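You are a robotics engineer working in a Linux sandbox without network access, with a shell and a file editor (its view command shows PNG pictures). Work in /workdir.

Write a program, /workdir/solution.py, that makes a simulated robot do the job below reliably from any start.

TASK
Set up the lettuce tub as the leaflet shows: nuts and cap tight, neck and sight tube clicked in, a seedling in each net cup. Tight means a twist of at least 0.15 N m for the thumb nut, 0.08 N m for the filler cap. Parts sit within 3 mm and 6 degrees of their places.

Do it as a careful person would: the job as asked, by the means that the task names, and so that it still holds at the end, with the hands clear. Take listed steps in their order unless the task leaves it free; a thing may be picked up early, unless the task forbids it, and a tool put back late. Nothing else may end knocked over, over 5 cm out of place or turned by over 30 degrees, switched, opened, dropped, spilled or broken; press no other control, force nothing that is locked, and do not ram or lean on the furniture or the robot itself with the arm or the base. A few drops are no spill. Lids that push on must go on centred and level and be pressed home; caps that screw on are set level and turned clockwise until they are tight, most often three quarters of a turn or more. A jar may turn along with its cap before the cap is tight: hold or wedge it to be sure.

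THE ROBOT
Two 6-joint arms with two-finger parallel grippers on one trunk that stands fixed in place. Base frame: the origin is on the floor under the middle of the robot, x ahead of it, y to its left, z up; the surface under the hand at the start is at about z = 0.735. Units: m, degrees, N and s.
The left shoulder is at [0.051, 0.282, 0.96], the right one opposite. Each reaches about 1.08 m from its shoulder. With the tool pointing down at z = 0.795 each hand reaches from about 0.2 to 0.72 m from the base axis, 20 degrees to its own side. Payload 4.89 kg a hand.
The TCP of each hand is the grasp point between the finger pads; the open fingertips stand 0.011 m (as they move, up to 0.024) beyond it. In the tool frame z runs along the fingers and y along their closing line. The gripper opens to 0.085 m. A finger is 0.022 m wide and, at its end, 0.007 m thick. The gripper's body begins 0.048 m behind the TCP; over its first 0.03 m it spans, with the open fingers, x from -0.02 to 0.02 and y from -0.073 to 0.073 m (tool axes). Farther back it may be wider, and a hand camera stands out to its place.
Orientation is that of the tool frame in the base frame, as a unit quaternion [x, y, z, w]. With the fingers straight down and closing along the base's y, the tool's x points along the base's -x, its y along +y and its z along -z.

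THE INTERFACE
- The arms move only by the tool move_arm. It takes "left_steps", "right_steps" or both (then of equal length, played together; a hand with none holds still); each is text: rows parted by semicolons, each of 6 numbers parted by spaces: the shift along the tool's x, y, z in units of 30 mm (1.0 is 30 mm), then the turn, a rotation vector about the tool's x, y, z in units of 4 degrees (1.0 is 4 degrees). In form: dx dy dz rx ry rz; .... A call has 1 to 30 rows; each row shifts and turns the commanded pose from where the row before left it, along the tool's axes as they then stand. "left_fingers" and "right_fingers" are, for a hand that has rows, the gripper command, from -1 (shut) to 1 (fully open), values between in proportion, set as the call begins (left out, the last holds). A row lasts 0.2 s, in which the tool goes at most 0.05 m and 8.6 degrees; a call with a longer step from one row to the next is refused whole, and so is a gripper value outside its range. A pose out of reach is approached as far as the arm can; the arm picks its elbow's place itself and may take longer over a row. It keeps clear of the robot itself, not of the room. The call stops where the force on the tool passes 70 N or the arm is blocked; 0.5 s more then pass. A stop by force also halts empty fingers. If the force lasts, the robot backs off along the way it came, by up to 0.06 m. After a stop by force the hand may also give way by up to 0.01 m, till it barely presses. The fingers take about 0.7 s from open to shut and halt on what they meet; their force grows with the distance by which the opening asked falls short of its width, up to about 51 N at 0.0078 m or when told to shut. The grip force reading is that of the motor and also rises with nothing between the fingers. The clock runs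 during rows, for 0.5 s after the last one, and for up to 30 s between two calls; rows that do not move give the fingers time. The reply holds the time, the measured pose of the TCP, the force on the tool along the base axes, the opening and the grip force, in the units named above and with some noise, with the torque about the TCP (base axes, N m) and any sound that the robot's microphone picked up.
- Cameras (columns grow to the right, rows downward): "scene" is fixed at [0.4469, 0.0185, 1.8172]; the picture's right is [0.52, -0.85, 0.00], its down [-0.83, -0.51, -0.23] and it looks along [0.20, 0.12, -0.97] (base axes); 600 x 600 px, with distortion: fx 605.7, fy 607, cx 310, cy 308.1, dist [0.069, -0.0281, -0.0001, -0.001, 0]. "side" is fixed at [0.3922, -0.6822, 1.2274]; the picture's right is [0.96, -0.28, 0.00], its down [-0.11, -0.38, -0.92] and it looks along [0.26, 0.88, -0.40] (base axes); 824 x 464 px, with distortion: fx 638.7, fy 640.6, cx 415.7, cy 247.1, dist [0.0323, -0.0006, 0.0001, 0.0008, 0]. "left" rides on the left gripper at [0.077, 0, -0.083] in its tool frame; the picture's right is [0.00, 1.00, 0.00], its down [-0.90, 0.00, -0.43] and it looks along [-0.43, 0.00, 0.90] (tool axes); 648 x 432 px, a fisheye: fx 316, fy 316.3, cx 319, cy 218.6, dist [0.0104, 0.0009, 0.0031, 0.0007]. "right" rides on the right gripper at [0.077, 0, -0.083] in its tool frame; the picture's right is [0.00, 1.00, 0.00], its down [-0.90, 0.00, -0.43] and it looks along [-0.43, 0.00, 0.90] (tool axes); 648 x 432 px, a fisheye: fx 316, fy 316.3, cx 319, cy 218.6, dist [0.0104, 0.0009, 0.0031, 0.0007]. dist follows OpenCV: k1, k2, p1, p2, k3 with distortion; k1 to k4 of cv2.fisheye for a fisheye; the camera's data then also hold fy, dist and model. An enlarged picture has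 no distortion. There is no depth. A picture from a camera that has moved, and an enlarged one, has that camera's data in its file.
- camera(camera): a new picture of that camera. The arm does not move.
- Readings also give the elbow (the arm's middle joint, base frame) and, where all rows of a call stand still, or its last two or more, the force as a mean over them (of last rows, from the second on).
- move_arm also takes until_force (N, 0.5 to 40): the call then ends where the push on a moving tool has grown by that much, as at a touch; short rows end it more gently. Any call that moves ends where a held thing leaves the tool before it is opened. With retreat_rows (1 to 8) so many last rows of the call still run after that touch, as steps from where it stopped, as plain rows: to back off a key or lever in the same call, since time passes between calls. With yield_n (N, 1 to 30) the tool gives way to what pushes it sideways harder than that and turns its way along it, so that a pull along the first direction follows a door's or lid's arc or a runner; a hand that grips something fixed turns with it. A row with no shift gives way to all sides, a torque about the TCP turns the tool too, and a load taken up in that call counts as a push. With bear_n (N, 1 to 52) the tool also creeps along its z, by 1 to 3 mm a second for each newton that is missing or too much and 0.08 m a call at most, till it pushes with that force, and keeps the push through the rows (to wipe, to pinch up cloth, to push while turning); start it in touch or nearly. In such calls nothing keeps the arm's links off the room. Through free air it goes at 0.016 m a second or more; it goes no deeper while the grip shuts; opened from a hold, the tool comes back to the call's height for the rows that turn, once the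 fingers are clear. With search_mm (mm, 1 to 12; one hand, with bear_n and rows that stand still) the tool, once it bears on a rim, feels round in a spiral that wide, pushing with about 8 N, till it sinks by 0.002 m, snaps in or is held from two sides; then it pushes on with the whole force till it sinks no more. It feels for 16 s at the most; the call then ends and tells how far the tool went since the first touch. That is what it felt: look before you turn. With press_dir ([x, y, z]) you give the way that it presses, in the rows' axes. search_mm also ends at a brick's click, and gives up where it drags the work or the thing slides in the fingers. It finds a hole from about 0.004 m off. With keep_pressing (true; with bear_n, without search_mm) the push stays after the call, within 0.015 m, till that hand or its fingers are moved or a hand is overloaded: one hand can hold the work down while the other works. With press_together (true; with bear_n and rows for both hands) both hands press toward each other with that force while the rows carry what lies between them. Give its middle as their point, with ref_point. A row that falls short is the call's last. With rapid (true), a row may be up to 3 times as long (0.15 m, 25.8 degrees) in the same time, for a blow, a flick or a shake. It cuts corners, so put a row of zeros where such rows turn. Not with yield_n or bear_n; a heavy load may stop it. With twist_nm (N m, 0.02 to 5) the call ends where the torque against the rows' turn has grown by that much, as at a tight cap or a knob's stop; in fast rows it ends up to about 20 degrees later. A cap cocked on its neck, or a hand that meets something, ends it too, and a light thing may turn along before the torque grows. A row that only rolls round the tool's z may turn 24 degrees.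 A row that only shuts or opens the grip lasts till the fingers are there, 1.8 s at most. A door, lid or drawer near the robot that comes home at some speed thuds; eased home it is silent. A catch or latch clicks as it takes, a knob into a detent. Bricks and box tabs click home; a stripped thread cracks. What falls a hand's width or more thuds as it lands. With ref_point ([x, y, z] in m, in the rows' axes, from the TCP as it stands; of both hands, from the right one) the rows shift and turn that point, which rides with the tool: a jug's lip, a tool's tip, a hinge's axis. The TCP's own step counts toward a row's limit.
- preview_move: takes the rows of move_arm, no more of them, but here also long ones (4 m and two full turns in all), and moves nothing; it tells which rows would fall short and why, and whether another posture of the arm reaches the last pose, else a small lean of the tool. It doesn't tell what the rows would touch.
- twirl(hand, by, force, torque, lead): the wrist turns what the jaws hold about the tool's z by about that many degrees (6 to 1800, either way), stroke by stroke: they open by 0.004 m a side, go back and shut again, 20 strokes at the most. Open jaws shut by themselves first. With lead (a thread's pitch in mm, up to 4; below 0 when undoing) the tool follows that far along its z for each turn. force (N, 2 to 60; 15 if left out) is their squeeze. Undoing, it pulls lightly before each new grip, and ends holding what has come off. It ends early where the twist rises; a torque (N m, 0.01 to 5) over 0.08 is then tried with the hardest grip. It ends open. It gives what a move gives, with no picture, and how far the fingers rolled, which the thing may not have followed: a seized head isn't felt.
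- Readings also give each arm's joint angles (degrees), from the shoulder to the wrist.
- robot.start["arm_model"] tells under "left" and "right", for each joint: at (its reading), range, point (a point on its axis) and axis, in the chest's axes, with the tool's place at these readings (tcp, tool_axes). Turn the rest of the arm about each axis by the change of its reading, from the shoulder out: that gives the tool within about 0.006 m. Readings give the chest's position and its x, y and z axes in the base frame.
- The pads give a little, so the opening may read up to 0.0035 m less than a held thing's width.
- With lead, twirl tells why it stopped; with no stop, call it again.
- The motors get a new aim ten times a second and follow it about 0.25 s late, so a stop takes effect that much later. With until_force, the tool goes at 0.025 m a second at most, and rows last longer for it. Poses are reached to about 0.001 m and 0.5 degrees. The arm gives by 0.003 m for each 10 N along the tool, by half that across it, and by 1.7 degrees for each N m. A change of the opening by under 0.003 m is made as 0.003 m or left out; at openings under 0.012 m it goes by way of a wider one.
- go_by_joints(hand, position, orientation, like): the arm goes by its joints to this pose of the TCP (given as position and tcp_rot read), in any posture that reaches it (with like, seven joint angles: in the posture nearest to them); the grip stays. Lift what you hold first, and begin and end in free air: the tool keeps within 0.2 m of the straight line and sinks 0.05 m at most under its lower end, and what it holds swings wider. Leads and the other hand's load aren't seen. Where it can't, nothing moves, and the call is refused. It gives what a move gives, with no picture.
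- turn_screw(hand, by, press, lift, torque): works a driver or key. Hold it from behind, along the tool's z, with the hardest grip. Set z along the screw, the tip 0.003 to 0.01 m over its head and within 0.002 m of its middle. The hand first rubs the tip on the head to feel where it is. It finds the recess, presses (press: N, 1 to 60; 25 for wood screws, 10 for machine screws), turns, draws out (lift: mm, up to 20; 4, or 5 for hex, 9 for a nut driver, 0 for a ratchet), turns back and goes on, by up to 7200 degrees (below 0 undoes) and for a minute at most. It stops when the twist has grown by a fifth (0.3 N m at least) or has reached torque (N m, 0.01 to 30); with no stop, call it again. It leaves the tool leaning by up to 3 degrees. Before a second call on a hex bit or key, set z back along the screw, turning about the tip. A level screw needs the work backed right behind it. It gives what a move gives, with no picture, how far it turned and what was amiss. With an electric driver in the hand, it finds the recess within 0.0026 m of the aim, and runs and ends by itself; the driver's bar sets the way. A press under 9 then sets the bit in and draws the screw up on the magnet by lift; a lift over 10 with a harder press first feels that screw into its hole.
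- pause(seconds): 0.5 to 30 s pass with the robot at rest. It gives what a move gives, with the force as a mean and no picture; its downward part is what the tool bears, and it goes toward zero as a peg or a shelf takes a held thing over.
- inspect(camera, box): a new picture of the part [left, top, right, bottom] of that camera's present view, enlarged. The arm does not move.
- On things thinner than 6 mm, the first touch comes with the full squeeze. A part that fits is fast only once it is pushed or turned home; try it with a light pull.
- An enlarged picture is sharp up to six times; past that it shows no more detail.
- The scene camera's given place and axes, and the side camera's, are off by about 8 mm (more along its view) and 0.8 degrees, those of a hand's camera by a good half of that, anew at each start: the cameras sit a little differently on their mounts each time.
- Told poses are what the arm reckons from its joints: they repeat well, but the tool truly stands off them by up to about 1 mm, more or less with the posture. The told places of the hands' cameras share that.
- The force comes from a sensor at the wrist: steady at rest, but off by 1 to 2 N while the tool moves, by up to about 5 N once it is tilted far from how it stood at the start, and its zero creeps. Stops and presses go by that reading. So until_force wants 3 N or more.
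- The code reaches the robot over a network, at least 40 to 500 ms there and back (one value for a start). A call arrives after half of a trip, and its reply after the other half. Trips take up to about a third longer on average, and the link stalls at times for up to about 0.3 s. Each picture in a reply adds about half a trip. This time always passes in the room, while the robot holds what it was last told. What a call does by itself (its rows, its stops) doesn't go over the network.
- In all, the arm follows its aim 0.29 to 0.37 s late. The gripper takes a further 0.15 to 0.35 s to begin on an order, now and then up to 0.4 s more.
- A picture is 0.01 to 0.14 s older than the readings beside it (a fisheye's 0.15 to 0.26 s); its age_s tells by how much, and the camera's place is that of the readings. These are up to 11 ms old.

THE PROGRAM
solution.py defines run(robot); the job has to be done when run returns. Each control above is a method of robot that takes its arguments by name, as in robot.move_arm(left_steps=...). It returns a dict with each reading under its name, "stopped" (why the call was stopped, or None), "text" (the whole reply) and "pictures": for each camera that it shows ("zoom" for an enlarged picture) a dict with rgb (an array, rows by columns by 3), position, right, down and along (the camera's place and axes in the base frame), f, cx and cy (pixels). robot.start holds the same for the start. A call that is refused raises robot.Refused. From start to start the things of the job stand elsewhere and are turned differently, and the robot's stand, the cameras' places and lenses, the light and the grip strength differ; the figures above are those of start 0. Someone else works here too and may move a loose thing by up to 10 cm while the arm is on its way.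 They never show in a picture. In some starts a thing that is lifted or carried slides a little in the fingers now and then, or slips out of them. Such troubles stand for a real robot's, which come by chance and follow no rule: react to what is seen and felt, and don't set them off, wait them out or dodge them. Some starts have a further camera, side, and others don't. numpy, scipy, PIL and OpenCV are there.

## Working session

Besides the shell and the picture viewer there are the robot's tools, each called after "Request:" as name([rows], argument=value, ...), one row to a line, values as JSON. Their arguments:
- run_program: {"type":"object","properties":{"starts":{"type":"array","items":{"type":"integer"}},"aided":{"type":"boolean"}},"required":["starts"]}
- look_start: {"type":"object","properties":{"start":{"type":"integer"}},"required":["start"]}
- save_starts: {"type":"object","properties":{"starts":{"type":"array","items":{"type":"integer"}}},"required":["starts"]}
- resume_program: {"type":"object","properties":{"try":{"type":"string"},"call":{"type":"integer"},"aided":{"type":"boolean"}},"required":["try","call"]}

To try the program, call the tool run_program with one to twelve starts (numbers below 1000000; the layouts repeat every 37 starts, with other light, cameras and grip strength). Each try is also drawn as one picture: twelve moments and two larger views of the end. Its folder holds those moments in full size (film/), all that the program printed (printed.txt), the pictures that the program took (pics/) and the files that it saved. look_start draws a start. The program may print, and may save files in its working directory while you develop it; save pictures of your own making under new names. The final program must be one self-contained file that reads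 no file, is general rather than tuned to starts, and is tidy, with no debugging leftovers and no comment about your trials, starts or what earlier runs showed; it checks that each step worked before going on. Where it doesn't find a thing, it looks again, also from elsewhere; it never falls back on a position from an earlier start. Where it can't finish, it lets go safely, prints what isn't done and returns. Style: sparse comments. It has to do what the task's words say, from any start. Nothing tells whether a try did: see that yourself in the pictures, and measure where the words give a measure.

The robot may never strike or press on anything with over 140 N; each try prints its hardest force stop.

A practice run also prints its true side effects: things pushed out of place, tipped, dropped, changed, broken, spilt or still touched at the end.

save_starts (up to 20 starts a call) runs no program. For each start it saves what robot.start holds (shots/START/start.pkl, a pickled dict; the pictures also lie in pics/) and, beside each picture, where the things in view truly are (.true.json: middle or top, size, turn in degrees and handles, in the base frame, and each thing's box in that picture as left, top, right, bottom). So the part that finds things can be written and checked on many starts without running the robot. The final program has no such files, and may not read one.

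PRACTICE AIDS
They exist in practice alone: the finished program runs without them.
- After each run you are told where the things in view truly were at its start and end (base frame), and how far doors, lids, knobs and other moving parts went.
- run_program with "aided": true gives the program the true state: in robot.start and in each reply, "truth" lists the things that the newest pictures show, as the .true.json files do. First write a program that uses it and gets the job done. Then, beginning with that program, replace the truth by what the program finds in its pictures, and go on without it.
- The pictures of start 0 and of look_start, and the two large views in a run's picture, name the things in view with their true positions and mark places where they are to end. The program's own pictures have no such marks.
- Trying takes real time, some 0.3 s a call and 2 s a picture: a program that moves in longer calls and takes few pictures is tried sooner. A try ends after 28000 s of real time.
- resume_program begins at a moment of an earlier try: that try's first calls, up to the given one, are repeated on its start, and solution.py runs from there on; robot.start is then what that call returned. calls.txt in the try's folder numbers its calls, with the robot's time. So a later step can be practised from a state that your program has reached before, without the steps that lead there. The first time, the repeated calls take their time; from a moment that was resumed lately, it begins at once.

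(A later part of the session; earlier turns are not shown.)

```bash
cd /workdir && cat src/4_*.py src/5_*.py
```

```text
# ---------------------------------------------------------------- arms

OPEN = 0.085


@lru_cache(None)
def gripper(opening):
    """Spheres that fill the hand at an opening in mm: their centres in the tool frame and radii in mm."""
    y, tip = opening / 2, tip_depth(opening * MM) / MM
    half = [(x, y + t, tip, 0) for x in (-11, -5.5, 0, 5.5, 11) for t in (0, 7)]
    half += [(x, y + t, tip - back, 0) for back, thick in ((8, 9), (18, 12), (30, 14))
             for x in (-11, 0, 11) for t in (0, thick)]
    half += [(0, y + 10, tip - 40, 11), (0, y + 20, tip - 51, 13), (0, y / 2 + 30, -64, 20), (0, 20, -68, 20)]
    spheres = np.array([(x, side * y, z, r) for x, y, z, r in half for side in (-1, 1)]
                       + [(0, 0, z, 42) for z in (-110, -150, -190)]
                       + [(82, 0, -100, 26), (52, 0, -104, 20), (-42, 0, -102, 22), (0, 0, -242, 58)])
    return spheres[:, :3] * MM, spheres[:, 3]


class Arm:
    """One arm with its hand and camera. Poses are those of the TCP as the camera's data give it."""

    def __init__(self, robot, side, sounds):
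        self.robot, self.side, self.mirror = robot, side, 1 if side == 'left' else -1
        self.shoulder = np.array([0.06, 0.42 * self.mirror, 0.96])
        self.camera, self.bias, self.load, self.sounds = Camera(), np.zeros(3), None, sounds
        self.read(robot.start)

    def read(self, reply):
        self.p = np.array(reply[self.side + '_position']) + self.bias
        self.R = Rotation.from_quat(reply[self.side + '_tcp_rot']).as_matrix()
        self.force = np.array(reply[self.side + '_ft_force'])
        self.width, self.squeeze = reply[self.side + '_gripper_width'], reply[self.side + '_grasp_force']
        self.stopped = reply.get('stopped') or ''
        self.sounds += re.findall('snap|pop', str(reply.get('heard')))

    def call(self, control, **arguments):
        try:
            return getattr(self.robot, control)(**arguments)
        except self.robot.Refused as refusal:
            raise Trouble(f'the robot refused: {refusal}') from refusal

    @property
    def held(self):
        return self.load.carried_by(self.p, self.R)

    def wrist(self, p, z):
        """The direction of the wrist's middle link, its two joints, and how much reach is left."""
        out = p - 0.242 * z - self.shoulder
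        aside = np.arcsin(np.minimum(0.134 / norm(out[..., :2]), 1))
        ahead = heading(np.degrees(np.arctan2(out[..., 1], out[..., 0]) + self.mirror * aside))
        left = np.cross(UP, ahead)
        link = unit(np.cross(z, left))
        joint = out - 0.1 * link
        joints = self.shoulder + np.stack([joint, joint + 0.127 * self.mirror * left], -2)
        return link, joints, 0.816 - np.hypot(dot(joint, ahead), joint[..., 2])

    def spare(self, p, z):
        """How far a pose lies within the room that the arm works in."""
        wrist = (p - 0.242 * z)[..., :2]
        own, other = (norm(wrist - self.shoulder[:2] * [1, side]) for side in (1, -1))
        return np.min([self.wrist(p, z)[2], wrist[..., 0] - 0.21, self.mirror * wrist[..., 1] + 0.28,
                       own - 0.295, other - 0.35], 0)

    def roll(self, p, R):
        link = self.wrist(p, R[..., 2])[0]
        return np.degrees(np.arctan2(dot(link, R[..., 1]), -dot(link, R[..., 0])))

    def axes(self, p, z, roll):
        return frame(z, -self.wrist(p, z)[0]) @ turn(np.multiply.outer(roll, UP))

    def body(self, p, R, opening):
        """Spheres that fill the hand and the wrist in these poses."""
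        centres, radii = gripper(round(opening / MM))
        return np.concatenate([placed(centres, p, R), self.wrist(p, R[..., 2])[1]], -2), np.r_[radii, 62, 66]

    def play(self, rows, opening=None, **options):
        if opening is not None:
            options[self.side + '_fingers'] = float(np.clip(2 * opening / OPEN - 1, -1, 1))
        for first in range(0, len(rows), 30):
            text = ';'.join(' '.join(f'{v:.5f}' for v in row) for row in rows[first:first + 30])
            self.read(self.call('move_arm', **{self.side + '_steps': text}, **options))
            if self.stopped:
                break

    def follow(self, p, R, still=2, **options):
        """Goes through the poses, one to a row."""
        p, R = np.r_[[self.p], p], np.r_[[self.R], R]
        shifts = np.einsum('nij,ni->nj', R[:-1], np.diff(p, axis=0)) / 0.03
        turns = turn_of(np.swapaxes(R[:-1], 1, 2) @ R[1:]) / 4
        self.play(np.r_[np.c_[shifts, turns], np.zeros((still, 6))], **options)

    def line(self, p, R=None, step=0.03, **options):
        swing = turn_of(self.R.T @ (self.R if R is None else R))
        t = np.linspace(0, 1, int(max(norm(p - self.p) / step, norm(swing) / 6)) + 2)[1:, None]
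        self.follow(self.p + t * (p - self.p), self.R @ turn(t * swing), **options)

    def adjust(self, p, R):
        """Comes to rest at a pose close by."""
        for _ in range(3):
            if norm((p - self.p) * [1, 1, 0.6]) < 0.6 * MM and norm(turn_of(self.R.T @ R)) < 0.4:
                break
            self.line(p, R)

    def feel_down(self, z, slow=0.0, force=4):
        """Goes straight down to a height, slowly at the end. Tells whether it touched something."""
        fast = max(self.p[2] - z - slow, 0)
        drops = np.r_[np.linspace(0, fast, int(fast / 0.005) + 2)[1:],
                      np.linspace(fast, self.p[2] - z, int(slow / 0.0016) + 2)[1:]]
        self.follow(self.p - drops[:, None] * UP, np.tile(self.R, (len(drops), 1, 1)), until_force=force)
        return bool(self.stopped)

    def press(self, force, rows=8, **options):
        self.play(np.zeros((rows, 6)), bear_n=force, **options)

    def grip(self, opening):
        self.play(np.zeros((1, 6)), opening)

    def twirl(self, by, lead, **options):
        """Returns how far in mm the turns made would take a thread."""
        reply = self.call('twirl', hand=self.side, by=by, lead=lead, force=20, **options)
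        self.read(reply)
        return abs(float(reply.get('fingers rolled', 0)) * lead) / 360

    def look(self, centre, half):
        """An enlarged picture of the square round a point."""
        corners = centre + half * np.array(list(product((-1, 0, 1), (-1, 0, 1), (0,))))
        sight = (corners - self.p - self.R @ CAMERA_AT) @ self.R @ CAMERA_AXES
        pixels = [324, 216] + 317 * unit(sight[:, :2]) * np.arctan2(norm(sight[:, :2]), sight[:, 2])[:, None]
        box = np.r_[np.clip(pixels.min(0), 0, [580, 370]), np.clip(pixels.max(0), 60, [648, 432])]
        reply = self.call('inspect', camera=self.side, box=[int(v) for v in box])
        view = View(reply['pictures']['zoom'], self.camera, self.width)
        self.bias, self.p = self.bias + view.tool_p - self.p, view.tool_p
        return view


# ---------------------------------------------------------------- grips

# Where on its axis a part is held, how far past that the fingertips reach, its width there and the
# opening to ask for, all in mm. The first hold is the best.
HOLDS = {
    FLOAT: [(75, 13, 5, 0), (48, 6, 5, 0), (14, 4, 30, 24), (14, 0, 30, 24)],
    NUT: [(9, 5.5, 25.6, 0), (9, 2, 25.6, 0), (9, -1, 25.6, 0)],
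    TUBE: [(46, 20, 18, 0), (32, 5, 18, 0), (32, 1, 18, 0), (44, 4, 18, 0), (44, 0, 18, 0), (22, 1, 18, 0),
           (38, -1.5, 18, 0)],
    NECK: [(19, 5, 25.7, 0), (23.5, 3, 25.7, 0), (9, 5, 36, 0), (9, 1, 36, 0)],
    CAP: [(8, 5, 34.8, 28), (8, 1, 34.8, 28), (8, -2, 34.8, 28)],
    CUP: [(43, 4.5, 49, 45.5), (43, 1.5, 49, 45.5), (35.6, 7, 52, 48.5), (35.6, 2, 52, 48.5)],
    SEEDLING: [(48, 7, 34.5, 31.8), (48, 3, 34.5, 31.8), (42, 5, 33.5, 31)],
    LID: [(13, 10, 12, 0)],
}
LEANS = (0, 10, 20, 32, 45, 55, 63, 72, 90, 110, 125, 138)


class Grip:
    """A pose of the tool in a part's own frame, with the openings that go with it."""

    def __init__(self, hold, lean, play, cost):
        height, reach, self.width, self.ask = np.array(hold) * MM
        self.lean, self.opening, self.cost = lean, self.width + play * MM, cost
        self.R = turn([0, 180.0 + lean, 0])
        self.p = height * UP + self.R[:, 2] * (reach - tip_depth(self.width))

    def poses(self, p, R):
        return p + R @ self.p, R @ self.R


@lru_cache(None)
def grips(shape):
    """The grips in which nothing but the pads meets the part."""
    if shape is LID:
        found = [Grip(HOLDS[LID][0], 0, 20, 0) for _ in range(2)]
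        for grip, yaw in zip(found, (90, 270)):
            grip.R = turn(yaw * UP) @ grip.R
        return found
    found = []
    for (rank, hold), lean, play in product(enumerate(HOLDS[shape]), {*LEANS, *np.negative(LEANS)}, (13, 6)):
        grip = Grip(hold, lean, play, 0.3 * rank + abs(lean) / 40 + 3 / play)
        centres, radii = gripper(round(hold[2] + 2))
        pad = np.array(list(product(range(-11, 12), [hold[2] / 2 + 1], tip_depth(grip.width) / MM - np.arange(30))))
        gaps = shape.distance(placed(np.r_[centres, pad * MM], grip.p, grip.R) / MM)
        if np.min(gaps - 1.1 * np.pad(radii, (0, len(pad)))) > 0:
            found.append(grip)
    return found


def hand_costs(bench, arm, choices, p, R, *but):
    """How awkward each grip is on a part in each of the poses; infinite where it cannot be done."""
    costs = np.full((len(choices), len(R)), np.inf)
    tools = [np.array(v) for v in zip(*[grip.poses(p, R) for grip in choices])]
    spare = np.minimum(*[arm.spare(tools[0] + rise * UP, tools[1][..., 2]) for rise in (0, 0.07)])
    tilt, roll = angle(tools[1][..., 2], -UP), np.abs(arm.roll(*tools))
    usable = (spare > 0.012) & (tilt < 65) & (roll < 168)
    for opening in {grip.opening for grip in choices}:
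        these = usable & np.array([grip.opening == opening for grip in choices])[:, None]
        room = np.full(costs.shape, 99.0)
        for rise, weight in ((0, 3), (6, 1), (25, 1), (55, 1)):
            these &= room > 1.5
            if these.any():
                centres, radii = arm.body(tools[0][these] + rise * MM * UP, tools[1][these], opening)
                gaps = (bench.clearance(centres, *but) - radii) * np.where(radii, 0.4, weight)
                room[these] = np.minimum(room[these], gaps.min(-1))
        these &= room > 1.5
        costs[these] = (6 / room + tilt / 50 + (roll / 170) ** 2 + 0.01 / spare)[these]
    return costs


class Plan:
    """Which arm takes a thing by which grip, and how the thing is turned where it is set down."""

    def __init__(self, arm, grip, thing, goal, cost):
        self.arm, self.grip, self.thing, self.goal, self.cost = arm, grip, thing, goal, cost


def plan(bench, arms, thing, goals, lean, without=()):
    """The easiest way to bring a thing to the first of the goals that can be reached, or None."""
    choices = [grip for grip in grips(thing.shape) if abs(grip.lean) <= lean]
    spins = turn(np.arange(0, 1 if thing.shape is LID else 360, 15)[:, None] * UP)
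    leaves = np.abs(spins[:, 0, 1]) * (thing.shape is SEEDLING and thing.tilt < 1)
    leaves = np.where(leaves < 0.75, 6 * leaves ** 2, np.inf)
    picks = [(arm, leaves + hand_costs(bench, arm, choices, thing.p, thing.R @ spins, thing, *without)) for arm in arms]
    picks = [(arm, pick) for arm, pick in picks if pick.min() < np.inf]
    for goal in goals if picks else ():
        plans, ends = [], spins @ goal.R if goal.tilt < 1 else goal.R[None]
        for arm, pick in picks:
            able = np.flatnonzero(np.isfinite(pick.min(1)))
            place = hand_costs(bench, arm, [choices[i] for i in able], goal.p, ends, thing, *without)
            for i, row in zip(able, place):
                j, k = np.argmin(pick[i] + RNG.uniform(0, 0.1, len(spins))), np.argmin(row)
                grip = copy(choices[i])
                grip.p, grip.R = grip.poses(0, spins[j])
                end = Thing(thing.shape, goal.p, ends[k] @ spins[j].T)
                plans.append(Plan(arm, grip, thing, end, pick[i, j] + row[k] + grip.cost + 0.3 * arms.index(arm)))
        best = min(plans, key=lambda v: v.cost)
        if best.cost < np.inf:
            return best
    return None
```

```bash
cd /workdir && cat src/6_*.py
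```

```text
# ---------------------------------------------------------------- looking, taking and putting down

TILES = [(-200, 150), (110, 130), (-40, 330), (120, -160), (130, -440), (-190, -440), (-200, -140)]
SPOTS = list(product((-205, -275), (-60, -150, 30, -240, 120, -330)))


class Hands:
    """Both arms at the bench. One works while the other is parked."""

    def __init__(self, robot):
        self.bench, self.sounds = None, []
        self.left, self.right = Arm(robot, 'left', self.sounds), Arm(robot, 'right', self.sounds)
        self.arm, self.way, self.views, self.flopped = self.right, None, [], []

    @property
    def arms(self):
        return [self.arm, self.left if self.arm is self.right else self.right]

    def room(self, p, R):
        """The least gap in mm that the hand and its load have in each pose."""
        arm = self.arm
        if not self.bench:
            return (p[:, 2] - 0.98) / MM
        centres, radii = arm.body(p, R, arm.width)
        if arm.load:
            centres = np.concatenate([centres, placed(arm.load.hull, p, R)], 1)
            radii = np.r_[radii, 0 * arm.load.hull[:, 0]]
        carried = self.bench.lid if arm.load and arm.load.shape is LID else None
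        return np.min(self.bench.clearance(centres, carried) - radii, 1)

    def travel(self, p, R, opening=None):
        """Goes straight if the way is free, else up, across and down, and no higher than it must."""
        arm = self.arm
        rolls = arm.roll(arm.p, arm.R), arm.roll(p, R)

        def route(count, top, bow):
            t = np.linspace(0, 1, count)
            points = arm.p + t[:, None] * (p - arm.p)
            points[:, 2] = np.linspace(max(arm.p[2], top), max(p[2], top), count)
            z = unit(arm.R[:, 2] + t[:, None] * (R[:, 2] - arm.R[:, 2]))
            inward = bow * np.sin(np.pi * t) + np.clip(0.006 - 1.2 * arm.wrist(points, z)[2], 0, 0.03)
            points += inward[:, None] * unit((arm.shoulder - points) * [1, 1, 0])
            return points, arm.axes(points, z, rolls[0] + t * (rolls[1] - rolls[0]))

        spare = min(arm.spare(arm.p, arm.R[:, 2]) - 0.005, 0.002)
        for gap, top, bow in product((16, 7), min(arm.p[2], p[2]) + np.arange(0, 0.4, 0.02), (0, 0.08, -0.08)):
            points, axes = route(41, top, bow)
            if arm.spare(points, axes[..., 2]).min() > spare and self.room(points, axes).min() > gap:
                break
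        else:
            raise Trouble('there is no free way for the hand')
        pace = (0.6 if arm.load else 1) * gap / 16
        length = norm(np.diff(points, axis=0)).sum()
        swing = norm(turn_of(np.swapaxes(axes[:-1], 1, 2) @ axes[1:])).sum()
        across = list(zip(*route(int(max(length / 0.06, swing / 15) / pace) + 2, top, bow)))

        def upright(a, b, axes):
            count = int(norm(b - a) / 0.04 / pace) + 2
            return [(q, axes) for q in [*np.linspace(a, b, count)[1:], b, b]] if norm(b - a) > MM else []

        poses = upright(arm.p, *across[0]) + across[1:] + across[-1:] * 2 + upright(across[-1][0], p, R)
        arm.follow(*map(np.array, zip(*poses)), still=0, rapid=True, opening=opening)
        if not arm.stopped and 4 * MM < norm(arm.p - p) < 30 * MM:
            arm.line(p, R)
        if arm.stopped or norm(arm.p - p) > 12 * MM:
            raise Trouble(f'the hand did not arrive ({arm.stopped})')

    def park(self):
        arm = self.arm
        aside = min(self.bench.tub.p[1] + 0.33, 0.55) if arm is self.left and self.bench else 0.55 * arm.mirror
        p = np.array([0.37, aside, 1.08])
        self.travel(p, arm.axes(p, -UP, 0.0), OPEN)

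    def use(self, arm):
        if arm is not self.arm:
            self.park()
            self.arm = arm

    def turn_to(self, point):
        """Changes arms where the other one reaches a point much better."""
        self.use(max(self.arms, key=lambda arm: min(arm.spare(point, -UP), 0.03) + 0.02 * (arm is self.arm)))

    def view(self, point, half, distance, roll=0.0, lean=0):
        """Points the hand at a spot, as near to the way asked as it can, and takes a picture."""
        arm = self.arm
        z = np.repeat(-tilted(range(0, 56, 5), 30)[0][..., 2], 3, 0)
        extra = np.resize([0, 0.05, 0.1], len(z))
        p = point - (distance + extra)[:, None] * z
        R = arm.axes(p, z, np.full(len(z), roll))
        costs = angle(z, lean - UP) + 300 * extra + 1e3 * (arm.spare(p, z) < 0.02) + 1e3 * (self.room(p, R) < 25)
        best = np.argmin(costs)
        if costs[best] > 1e3:
            raise Trouble('the hand cannot get a view')
        self.travel(p[best], R[best], OPEN)
        return arm.look(point, half)

    # ------------------------------------------------------------ first look

    def find_tub(self):
        for x, y in ((0.66, 0.2), (0.6, -0.1), (0.45, 0.3)):
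            view = self.view(np.array([x, y, 0.8]), 0.35, 0.3)
            pixels = np.argwhere(cv2.erode(view.evidence[BLUE] * ~view.blind, np.ones((9, 9))) > 200)[:, ::-1]
            if len(pixels) > 3000:
                ray = view.rays(np.median(pixels, 0))
                centre = view.eye + ray * (0.79 - view.eye[2]) / ray[2] + 0.025 * UP
                tub = locate(TUB, centre, 0.06, np.arange(-85.0, 90, 5), [view])
                align(tub, [view], 20 * FLAT + [0, 0, 0, 0, 0, 5], reaches=(14, 10, 6, 4, 3))
                if tub.score > 0.7:
                    return tub
        raise Trouble('the tub is not in sight')

    def calibrate(self):
        """Learns how the hand's camera sits, from views of the tub. Returns the tub as this hand sees it."""
        tub, camera = self.bench.tub.copy(), self.arm.camera
        out = unit((tub.p - self.arm.shoulder) * [1, 1, 0])
        aside = np.cross(UP, out)
        views = [self.view(tub.p, 0.16, 0.18, roll, lean) for roll, lean in
                 ((0, 0), (110, 0), (40, 0.3 * out + 0.5 * aside), (-40, 0.3 * out - 0.5 * aside), (-110, 0))]
        for reaches in ((14, 10, 10, 6, 4, 2.5), (4, 2.5, 1.4, 1.2, 1.2)):
            rating = align(tub, views, np.array([20, 20, 1, 0.001, 0.001, 5]), reaches=reaches, camera=camera)
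        if rating < 0.3:
            raise Trouble('the views of the tub do not agree')
        return tub

    def survey(self):
        self.use(self.left)
        self.bench = Bench(self.find_tub())
        self.bench = bench = Bench(self.calibrate())
        views = []
        for arm, tiles in ((self.left, TILES[:3]), (self.right, TILES[3:])):
            self.use(arm)
            if arm is self.right:
                self.calibrate()
            seen = [self.view(bench.tub.at(x, y, -75), 0.2, 0.28) for x, y in tiles]
            balance(seen, placed(np.array(list(product(range(-350, -130, 20), range(-400, 400, 20), TABLE[5:]))) * MM,
                                 bench.tub.p, bench.tub.R))
            views += seen
        bench.find_leaflet(views)
        bench.find_lid(views[:3])
        for view in views:
            bench.scan(view)

    # ------------------------------------------------------------ single things

    def examine(self, thing):
        """Takes two close views. Returns the thing with its exact pose, or None if it is not there."""
        point, shape = thing.middle, thing.shape
        self.turn_to(point)
        first = np.copysign(50, self.arm.roll(self.arm.p, self.arm.R))
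        half, distance = (0.22, 0.24) if shape is LID else (0.11, 0.15)
        self.views = [self.view(point, half, distance, roll) for roll in (first, -first)]
        return self.pick_out(shape, point)

    def pick_out(self, shape, point):
        bench = self.bench
        if shape is LID:
            bench.find_lid(self.views)
        for view in self.views:
            bench.scan(view)
        if shape is LID:
            return bench.lid
        thing = min(bench.all(shape), key=lambda t: norm(t.middle - point) - 0.15 * t.score, default=None)
        if thing is None or norm(thing.middle - point) > 0.06:
            return None
        bench.study(thing, self.views)
        if thing.score < 0.55:
            bench.loose.remove(thing)
            return None
        return thing

    def look_around(self, point, roll=0.0):
        self.turn_to(point)
        view = self.view(point, 0.22, 0.27, roll)
        if not self.bench.lid:
            self.bench.find_lid([view])
        self.bench.scan(view)

    def flops(self, thing):
        return sum(thing.shape is other.shape and thing.overlaps(other) for other in self.flopped)

    def find(self, shape):
        """Examines the handiest part of a kind, and searches the table if none is known."""
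        bench = self.bench
        places = [(bench.tub.at(x, y, -75), roll) for roll in (80.0, -80.0) for x, y in TILES + [(0, 0), (-200, 400)]]
        for _ in range(30):
            known = [t for t in bench.all(shape) if self.flops(t) < 2 or not places]
            if known:
                thing = min(known, key=lambda t: norm(t.p - bench.tub.p) - t.score + self.flops(t) + t.tilt / 200)
                found = self.examine(thing)
                if found:
                    return found
                self.flopped.append(thing.copy())
                self.look_around(thing.middle)
            elif places:
                self.look_around(*places.pop(0))
        raise Trouble(f'no {shape.name} is in sight')

    def take(self, way):
        bench, arm, grip, thing, shape = self.bench, way.arm, way.grip, way.thing, way.thing.shape
        self.use(arm)
        p, R = grip.poses(thing.p, thing.R)
        self.travel(p + 0.055 * UP, R, grip.opening)
        self.way = way
        bench.confirm(thing, arm.look(thing.middle, max(0.06, shape.radius)), self.views)
        self.flopped.append(thing.copy())
        p, R = grip.poses(thing.p, thing.R)
        arm.adjust(p * [1, 1, 0] + arm.p * UP, R)
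        if arm.feel_down(p[2], 6 * MM, 5):
            raise Trouble(f'the fingers met something at the {shape.name}')
        arm.adjust(p, R)
        if shape is SEEDLING:
            arm.grip(grip.ask + 4.5 * MM)
        arm.grip(grip.ask)
        if abs(arm.width - grip.width) > 6 * MM or arm.squeeze < 3 and shape is not SEEDLING:
            raise Trouble(f'the grip missed the {shape.name}')
        self.flopped.pop()
        arm.load = thing.seen_from(arm.p + R[:, 1] * dot(R[:, 1], p - arm.p), R)
        if thing in bench.loose:
            bench.loose.remove(thing)
        self.lift()

    def lift(self):
        """Lifts the load, and first draws it out from under a neighbour if need be."""
        arm = self.arm
        column = arm.held.hull + np.arange(3, 60, 6)[:, None, None] * MM * UP
        shifts = np.r_[[0 * UP], 12 * MM * heading(np.arange(0, 360, 45.0))]
        gaps = [min([t.distance(column + shift).min() for t in self.bench.loose], default=9) for shift in shifts]
        if gaps[0] < 1.5 * (1 + (arm.load.shape is LID)) and max(gaps) > gaps[0] + 2:
            arm.line(arm.p + 4 * MM * UP)
            arm.line(arm.p + shifts[np.argmax(gaps)], step=0.004)
        arm.line(arm.p + 0.025 * UP, step=0.008, still=0)
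        if arm.stopped:
            raise Trouble(f'the {arm.load.shape.name} did not come up ({arm.stopped})')

    def tool_for(self, goal):
        R = goal.R @ self.arm.load.R.T
        return goal.p - R @ self.arm.load.p, R

    def refit_load(self, view):
        arm = self.arm
        held = arm.held
        view.screen([])
        slack = np.array([1.5, 0.5, 1.5, 4, 12, 0.3] if held.shape is NUT else [1.5, 0.3, 1.5, 0.3, 4, 0.3])
        settle(held, [view], slack, arm.R)
        align(held, [view], slack, arm.R)
        return held

    def holding(self):
        arm = self.arm
        if arm.load.shape is SEEDLING:
            return self.refit_load(arm.look(arm.held.middle, 0.06)).score > 0.4
        return arm.squeeze > 3 and arm.width > 3 * MM

    def let_go(self):
        arm = self.arm
        arm.grip(self.way.grip.opening)
        arm.load = self.way = None
        arm.line(arm.p + 0.06 * UP, step=0.015, still=0)

    def free_spots(self, thing):
        """Poses for a thing on the bare table: standing, and then lying so that it can be stood up from there."""
        bench, shape = self.bench, thing.shape
        spots = [bench.tub.at(x, y, TABLE[5]) for x, y in SPOTS]
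        spots = [p for p in spots if all(norm(t.middle - p) > 0.075 + t.shape.height / 2 for t in bench.loose)][:5]
        standing = [Thing(shape, p, np.eye(3)) for p in spots]
        yield from standing
        tilt = min(shape.rests, key=lambda t: abs(t - 90))
        for p in spots:
            lying = [Thing(shape, p + shape.sole(tilt) * UP - R @ shape.middle, R)
                     for R in turn(np.arange(0, 360, 30)[:, None] * UP) @ turn([0, tilt, 0])]
            ways = filter(None, [plan(bench, self.arms, t, standing, 180, [thing]) for t in lying])
            yield from [way.thing for way in sorted(ways, key=lambda way: way.cost)]

    def put_down(self, goal):
        arm = self.arm
        p, R = self.tool_for(goal)
        self.travel(p + 0.03 * UP, R)
        arm.feel_down(p[2] - (1 if goal.shape is SEEDLING else 5) * MM, 10 * MM, 3)
        thing = goal.copy()
        self.let_go()
        thing.score = 1.0
        if thing.shape is not LID:
            self.bench.loose.append(thing)

    def set_aside(self, thing, depth=0):
        """Stands a thing on a free spot, or else lays it there, or else clears a neighbour away."""
        bench, shape = self.bench, thing.shape
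        way = plan(bench, self.arms, thing, self.free_spots(thing), 180)
        if way:
            self.take(way)
            self.put_down(way.goal)
            return
        others = sorted(set(bench.loose) - {thing}, key=lambda t: t.distance(thing.hull).min())[:3]
        for count in range(1, len(others) + 1) if depth < 2 else ():
            if plan(bench, self.arms, thing, self.free_spots(thing), 180, others[:count]):
                other = self.examine(others[count - 1])
                return other and self.set_aside(other, depth + 1)
        self.flopped.append(thing.copy())
        raise Trouble(f'no grip fits the {shape.name} where it lies')

    def fetch(self, goal, lean):
        """Ends with a part in the hand, held so that it can go to the goal."""
        bench, shape = self.bench, goal.shape
        for _ in range(10):
            thing = self.find(shape)
            way = (thing.tilt < 1 or shape is LID) and plan(bench, self.arms, thing, [goal], lean)
            if way:
                return self.take(way)
            if thing.tilt < 1 and not self.flops(thing) and len(bench.all(shape)) > 1:
                self.flopped.append(thing.copy())
            elif shape is not LID:
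                self.set_aside(thing)
        raise Trouble(f'the {shape.name} would not come to hand')

    def free_hand(self):
        """Puts back what the hand still holds."""
        arm = self.arm
        if arm.load:
            arm.line(arm.p + 0.05 * UP, step=0.008)
        if arm.load and self.holding():
            self.put_down(self.way.thing)
        elif self.way:
            self.let_go()

    def recover(self):
        self.free_hand()
        self.look_around(self.arm.p * [1, 1, 0] + self.bench.ground(self.arm.p) * UP)

    def withdraw(self):
        with suppress(Trouble):
            self.free_hand()
        with suppress(Trouble):
            if self.arm.load:
                self.arm.feel_down(self.bench.ground(self.arm.p), force=3)
                self.let_go()
            self.park()
```

```bash
cd /workdir && cat src/7_*.py; cat dev/trace.py; cat dev/sub.py; cat dev/b.sh dev/brief.sh; cat build.sh
```

```text
# ---------------------------------------------------------------- the job

class Job(Hands):
    """The leaflet's steps. Heights are in mm over a part's final place."""

    @property
    def popped(self):
        return self.sounds[-1:] == ['pop']

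    def insert(self, above, rim, rest=0):
        """Brings the load in from above, past the height where a rim may catch it, to where it comes to rest."""
        arm, goal, shape = self.arm, self.way.goal, self.way.goal.shape
        p, R = self.tool_for(goal)
        self.travel(p + (above + 12) * MM * UP, R)
        view = arm.look(goal.p + rim * MM * UP, 0.075)
        if shape not in (FLOAT, LID, TUBE):
            held = self.refit_load(view)
            if held.score < 0.3 or held.tilt > 12 and shape is not SEEDLING:
                raise Trouble(f'the {shape.name} sits badly in the fingers')
        if shape is not LID:
            goal.p = goal.p + self.bench.drift(view, arm.held, goal)
        p, R = self.tool_for(goal)
        arm.adjust(p * [1, 1, 0] + arm.p * UP, R)
        if not arm.feel_down(p[2] + (rim + 3) * MM):
            arm.adjust(p + (rim + 3) * MM * UP, R)
            arm.feel_down(p[2] + (rest - 2.5) * MM, min(rim + 5, 14) * MM)
        if 'left the tool' in arm.stopped:
            raise Trouble(f'the {shape.name} left the fingers')
        caught = p[2] + (rest + min((rim - rest) / 2, 5)) * MM
        if arm.p[2] > caught and shape is not SEEDLING:
            arm.press(8, search_mm=4)
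        if arm.p[2] > caught + 1.5 * MM or norm((arm.p - p)[:2]) > 5.5 * MM:
            raise Trouble(f'the {shape.name} did not go in')

    def drop_in(self, above, rim, rest=0):
        self.insert(above, rim, rest)
        self.let_go()

    def click_in(self, above, rim):
        self.insert(above, rim, 1.6)
        self.sounds.clear()
        for search in ({}, {'search_mm': 4}):
            self.arm.press(50, **search)
            if self.sounds[-1:] == ['snap']:
                return self.let_go()
        raise Trouble(f'the {self.arm.load.shape.name} did not click')

    def press_on(self, part):
        """Presses on a part's top with shut fingers."""
        arm = self.arm
        p = part.p + (part.shape.height + tip_depth(0)) * UP
        self.travel(p + 0.025 * UP, arm.axes(p, -UP, arm.roll(arm.p, arm.R)), 0)
        arm.feel_down(p[2] - 3 * MM, 9 * MM)
        arm.press(50)
        arm.line(p + 0.025 * UP)

    def centre_on(self, part):
        """Brings the open fingers round a part on its thread, after pressing home the neck if that popped out."""
        arm, grip = self.arm, self.way.grip
        p = part.p + grip.p[2] * UP
        if self.popped:
            arm.grip(grip.opening)
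            arm.line(p + 0.04 * UP, step=0.01)
            self.press_on(part)
            arm.grip(grip.opening)
            arm.feel_down(p[2])
        if norm((p - arm.p)[:2]) > 2 * MM:
            arm.grip(grip.opening)
            arm.adjust(p, arm.R)

    def screw_on(self, rim, pitch, torque):
        arm, goal, gone = self.arm, self.way.goal, 0
        self.sounds.clear()
        self.insert(rim, rim, THREAD)
        for _ in range(8):
            self.centre_on(Thing(goal.shape, goal.p + max(THREAD - gone, 0) * MM * UP, goal.R))
            gone += arm.twirl(1800, pitch, torque=torque)
            if not self.popped and (arm.stopped or gone > 2 * THREAD):
                break
        if 'torque asked' in arm.stopped and gone > 0.75 * THREAD and not self.popped:
            return self.let_go()
        for _ in range(4):
            arm.twirl(-1800, -pitch)
            if arm.stopped:
                break
        arm.grip(self.way.grip.ask)
        raise Trouble(f'the {goal.shape.name} did not run down its thread')

    def steps(self):
        """Each part, its place, how far the fingers may lean on it, and how it is fitted."""
        yield FLOAT, (*RING_AT, BASIN[5]), 10, lambda: self.drop_in(10, 10)
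        yield LID, (0, 0, LID_TOP), 0, lambda: self.drop_in(29, 17)
        for at in STUDS:
            yield NUT, (*at, -0.2), 0, lambda: self.screw_on(13, 1, 0.25)
        yield TUBE, (*RING_AT, -5.9), 0, lambda: self.click_in(30.5, 5.9)
        yield NECK, (*NECK_AT, -7.5), 0, lambda: self.click_in(7.5, 7.5)
        yield CAP, (*NECK_AT, 6.8), 0, lambda: self.screw_on(10.7, 2, 0.13)
        for at in CUPS_AT:
            yield CUP, (*at, -34.4), 20, lambda: self.drop_in(34.4, 34.4)
        for at in CUPS_AT:
            yield SEEDLING, (*at, -27), 20, lambda: self.drop_in(39, 39, 2.5)

    def in_place(self, goal):
        """Whether a part that is only set in shows in its place, from here or from either side."""
        if self.bench.shows_in_place(goal, self.arm.look(goal.middle, 0.06)):
            return True
        self.turn_to(goal.middle)
        return any(self.bench.shows_in_place(goal, self.view(goal.middle, 0.06, 0.17, roll)) for roll in (70, -70))

    def fit(self, shape, at, lean, method):
        bench = self.bench
        base = bench.lid if bench.closed else bench.tub
        goal = Thing(shape, base.at(*at), base.R)
        for attempt in range(8):
            try:
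                if attempt:
                    self.recover()
                    if shape in MARKS and self.in_place(goal):
                        break
                self.fetch(goal, lean)
                method()
                if shape not in MARKS or self.in_place(goal):
                    break
                raise Trouble(f'the {shape.name} does not show in its place')
            except (Trouble, ValueError) as trouble:
                print(f'Trying again: {trouble}.')
        else:
            raise Trouble(f'the {shape.name} could not be fitted')
        if shape is LID:
            self.check_lid(goal)
        bench.loose = [t for t in bench.loose if not t.overlaps(goal)]
        bench.fitted.append(goal)

    def check_lid(self, goal):
        self.bench.lid, height = goal, goal.p[2]
        views = [self.view(goal.p, 0.16, 0.16, roll) for roll in (60, -60)]
        if align(goal, views, 2 * FLAT + [0, 0, 2, 0, 0, 1]) < 0.2 or abs(goal.p[2] - height) > 4 * MM:
            raise Trouble('the lid does not lie on the tub')
        goal.p = goal.p * [1, 1, 0] + height * UP

    def review(self):
        """Makes good what has been disturbed since it was fitted."""
        bench = self.bench
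        self.turn_to(bench.lid.p)
        self.view(bench.lid.p, 0.16, 0.2)
        lost = [t for t in bench.done(SEEDLING) if not self.in_place(t)]
        bench.fitted = [t for t in bench.fitted if t not in lost]
        for shape, at, *rest in self.steps():
            if shape is SEEDLING and any(norm(t.p - bench.lid.at(*at)) < MM for t in lost):
                self.fit(shape, at, *rest)
        for part in bench.done(CAP) + bench.done(TUBE):
            if self.popped:
                self.turn_to(part.p)
                self.press_on(part)
        if self.popped:
            raise Trouble('the neck or the sight tube has popped out')

    def assemble(self):
        for attempt in range(3):
            with suppress(*[Trouble] * (attempt < 2)):
                self.survey()
                break
        for step in self.steps():
            self.fit(*step)
        self.review()


def run(robot):
    job = Job(robot)
    try:
        job.assemble()
    except Trouble as trouble:
        left = [shape.name for shape, *_ in job.steps()][len(job.bench.fitted) if job.bench else 0:]
        print(f'Stopped: {trouble}. Not fitted: {", ".join(left) or "nothing"}.')
    job.withdraw()


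# ======== development tail: logging only ========
import builtins, pickle, time, traceback, os
np.set_printoptions(precision=2, suppress=True, linewidth=200)
_log = open('log.txt', 'w'); _say = builtins.print
_S = dict(clock=0, n=0, calls=0, job=None, t0=time.time())
def print(*a):
    _say('%6.1f #%d' % (_S['clock'], _S['calls']), *a, file=_log, flush=True)
def _loc(p):
    b = _S['job'].bench
    return np.round(b.tub.local(p), 1) if b else np.round(p, 3)
def _desc(t):
    return '%s@%s t%.0f s%.2f' % (t.shape.name.split()[-1], _loc(t.p), t.tilt, t.score) if t else 'None'
class _Robot:
    def __init__(s, robot): s.robot, s.start, s.Refused = robot, robot.start, robot.Refused
    def __getattr__(s, name):
        def call(**kw):
            r = getattr(s.robot, name)(**kw); _S['calls'] += 1; _S['clock'] = r.get('clock', _S['clock']); _S['reply'] = r
            if name != 'inspect':
                side = kw.get('hand') or ('left' if 'left_steps' in kw else 'right')
                extra = [l[:260] for l in r['text'].split('\n') if l.strip() and not l.startswith(('stopped', 'heard', 'left_', 'right_', 'chest', 'clock', 'left joints', 'right joints'))]
                extra += ['HEARD %r' % r.get('heard')] * ('heard' in r)
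                opts = {k.split('_')[-1] if 'fing' in k else k: (round(v, 2) if isinstance(v, float) else v) for k, v in kw.items() if 'steps' not in k and k not in ('rapid', 'hand')}
                _say('        #%d' % _S['calls'], name[:4], side[0], kw.get(side + '_steps', '').count(';') + 1, opts or '', _loc(np.array(r[side + '_position']) + getattr(_S['job'], side).bias),
                     'F', np.round(r[side + '_ft_force']), 'w%.1f g%.1f' % (r[side + '_gripper_width'] * 1000, r[side + '_grasp_force']), (r['stopped'] or '')[:75], *extra, file=_log, flush=True)
            return r
        return call
def _wrap(cls, name, after):
    f = getattr(cls, name)
    def g(self, *a, **k):
        r = f(self, *a, **k); after(self, r, *a, **k); return r
    setattr(cls, name, g)
def _state():
    j = _S['job']; b = j.bench; f = lambda t: t and (t.shape.name, t.p, t.R, t.score, t.grain)
    return dict(cams={a.side: (a.camera.shift, a.camera.twist, a.camera.cast, a.bias, f(a.load)) for a in j.arms}, arm=j.arm.side,
                bench=b and dict(tub=f(b.tub), lid=f(b.lid), leaflet=f(b.leaflet), loose=[f(t) for t in b.loose], fitted=[f(t) for t in b.fitted]))
def _looked(arm, view, centre, half):
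    pic = dict(_S['reply']['pictures']['zoom']); pic['rgb'] = cv2.imencode('.jpg', pic['rgb'], [cv2.IMWRITE_JPEG_QUALITY, 96, cv2.IMWRITE_JPEG_SAMPLING_FACTOR, cv2.IMWRITE_JPEG_SAMPLING_FACTOR_444])[1]
    _S['n'] += 1; view.n = _S['n']
    with open('views.pkl', 'ab') as f: pickle.dump(dict(n=_S['n'], call=_S['calls'], pic=pic, side=arm.side, w=arm.width, state=_state(), centre=centre, truth=_S['reply'].get('truth')), f)
    _say('        #%d view %d bias' % (_S['calls'], _S['n']), arm.bias / MM, turn_of(arm.R.T @ view.tool_R), file=_log, flush=True)
_wrap(Arm, 'look', _looked)
_wrap(Hands, 'calibrate', lambda j, r: print('cal', j.arm.side, r.p, turn_of(r.R), j.arm.camera.shift / MM, turn_of(j.arm.camera.twist)))
_wrap(Hands, 'survey', lambda j, r: print('survey', _desc(j.bench.lid), _desc(j.bench.leaflet), *[_desc(t) for t in j.bench.loose]))
_wrap(Hands, 'examine', lambda j, r, t: print('examine', _desc(t), '->', _desc(r), [v.n for v in j.views]))
_wrap(Bench, 'drift', lambda b, r, *a: print('drift', r / MM))
_confirm = Bench.confirm
def _c(b, t, v, e):
    p = t.middle
    try: _confirm(b, t, v, e)
    finally: print('confirm', _desc(t), (t.middle - p) / MM, 'shows %.2f' % v.shows(t))
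Bench.confirm = _c
def _load(j, r, v):
    h = j.arm.held; print('load', _desc(r), (r.middle - h.middle) @ j.arm.R / MM, turn_of(r.R @ h.R.T) @ j.arm.R, 'shows %.2f' % v.shows(r), 'view', v.n)
_wrap(Hands, 'refit_load', _load)
_sip = Bench.shows_in_place
def _s(b, goal, view):
    global settle
    old, box = settle, []
    def settle(t, *a): old(t, *a); box.append(t)
    try: r = _sip(b, goal, view)
    finally: settle = old
    print('inplace', _desc(box[0]), (box[0].p - goal.p) / MM, r, 'view', view.n); return r
Bench.shows_in_place = _s
_align = align
def align(thing, views, *a, **k):
    r = _align(thing, views, *a, **k)
    if thing.shape in (TUB, LID) and len(views) > 1: print('align', thing.shape.name, '%.2f' % r)
    return r
def _adj(arm, r, p, R): _say('        adjusted', (arm.p - p) / MM, turn_of(arm.R @ R.T), file=_log, flush=True)
_wrap(Arm, 'adjust', _adj)
_plan = plan
def plan(bench, arms, thing, goals, lean, without=()):
    t0 = time.process_time(); w = _plan(bench, arms, thing, goals, lean, without)
    print('plan', _desc(thing), len(without), '->', w and '%s lean %d width %.0f open %.0f cost %.1f %s' % (w.arm.side, w.grip.lean, w.grip.width / MM, w.grip.opening / MM, w.cost, _desc(w.goal)), '%.1fs' % (time.process_time() - t0))
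    return w
_init = Job.__init__
def _i(self, robot): _S['job'] = self; _init(self, robot)
Job.__init__ = _i
_run = run
def run(robot):
    try: _run(_Robot(robot))
    except Exception: print(traceback.format_exc()); _say('CRASH')
    print('end: real %.0f s, cpu %.0f s' % (time.time() - _S['t0'], time.process_time()))
def sub(f, pairs):
    f='/workdir/src/'+f if '/' not in f else f
    s=open(f).read()
    for a,b in pairs:
        assert s.count(a)==1,(f,a[:70],s.count(a))
        s=s.replace(a,b)
    open(f,'w').write(s)
#!/bin/bash
W=${4:-170} dev/brief.sh $1 $2 $3 | grep -v -e "fingers: -0.[0-9]*}" -e 'drift' | sed -e 's/ F \[[^]]*\]//' -e 's/ s0.00//' -e 's/^[0-9.]* #/#/' -e 's/ [0-9.]*s$//' -e 's/{until_force: \([0-9]\)}/uf\1/' -e 's/stopped in row [0-9]* ([a-z]* hand): //' | grep -v 'uf[0-9] [^T]*g[0-9.]* $'
#!/bin/bash
# brief.sh run [from_call to_call]: the log without plain moves
awk -v a=${2:-0} -v b=${3:-99999} '{ if (match($0,/#[0-9]+/)) n=substr($0,RSTART+1,RLENGTH-1)+0; if (n>=a && n<=b) print }' /workdir/runs/$1/log.txt | grep -v -e ' view [0-9]* bias' -e 'adjusted' -e 'align ' | grep -E -v "move [lr] [0-9]+ (\{'fingers': 1.0\})? ?\[.*g[0-9.]+ $" | sed -e 's/^ *//' -e 's/stopped in row \([0-9]*\) ([a-z]* hand): the force on the tool changed.*/TOUCH r\1/' -e 's/  */ /g' -e "s/'//g" | cut -c1-${W:-230}
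#!/bin/bash
# build.sh [dev tails...]
cd /workdir; cat src/*.py "$@" > solution.py; python3 -m py_compile solution.py && wc -l solution.py
```

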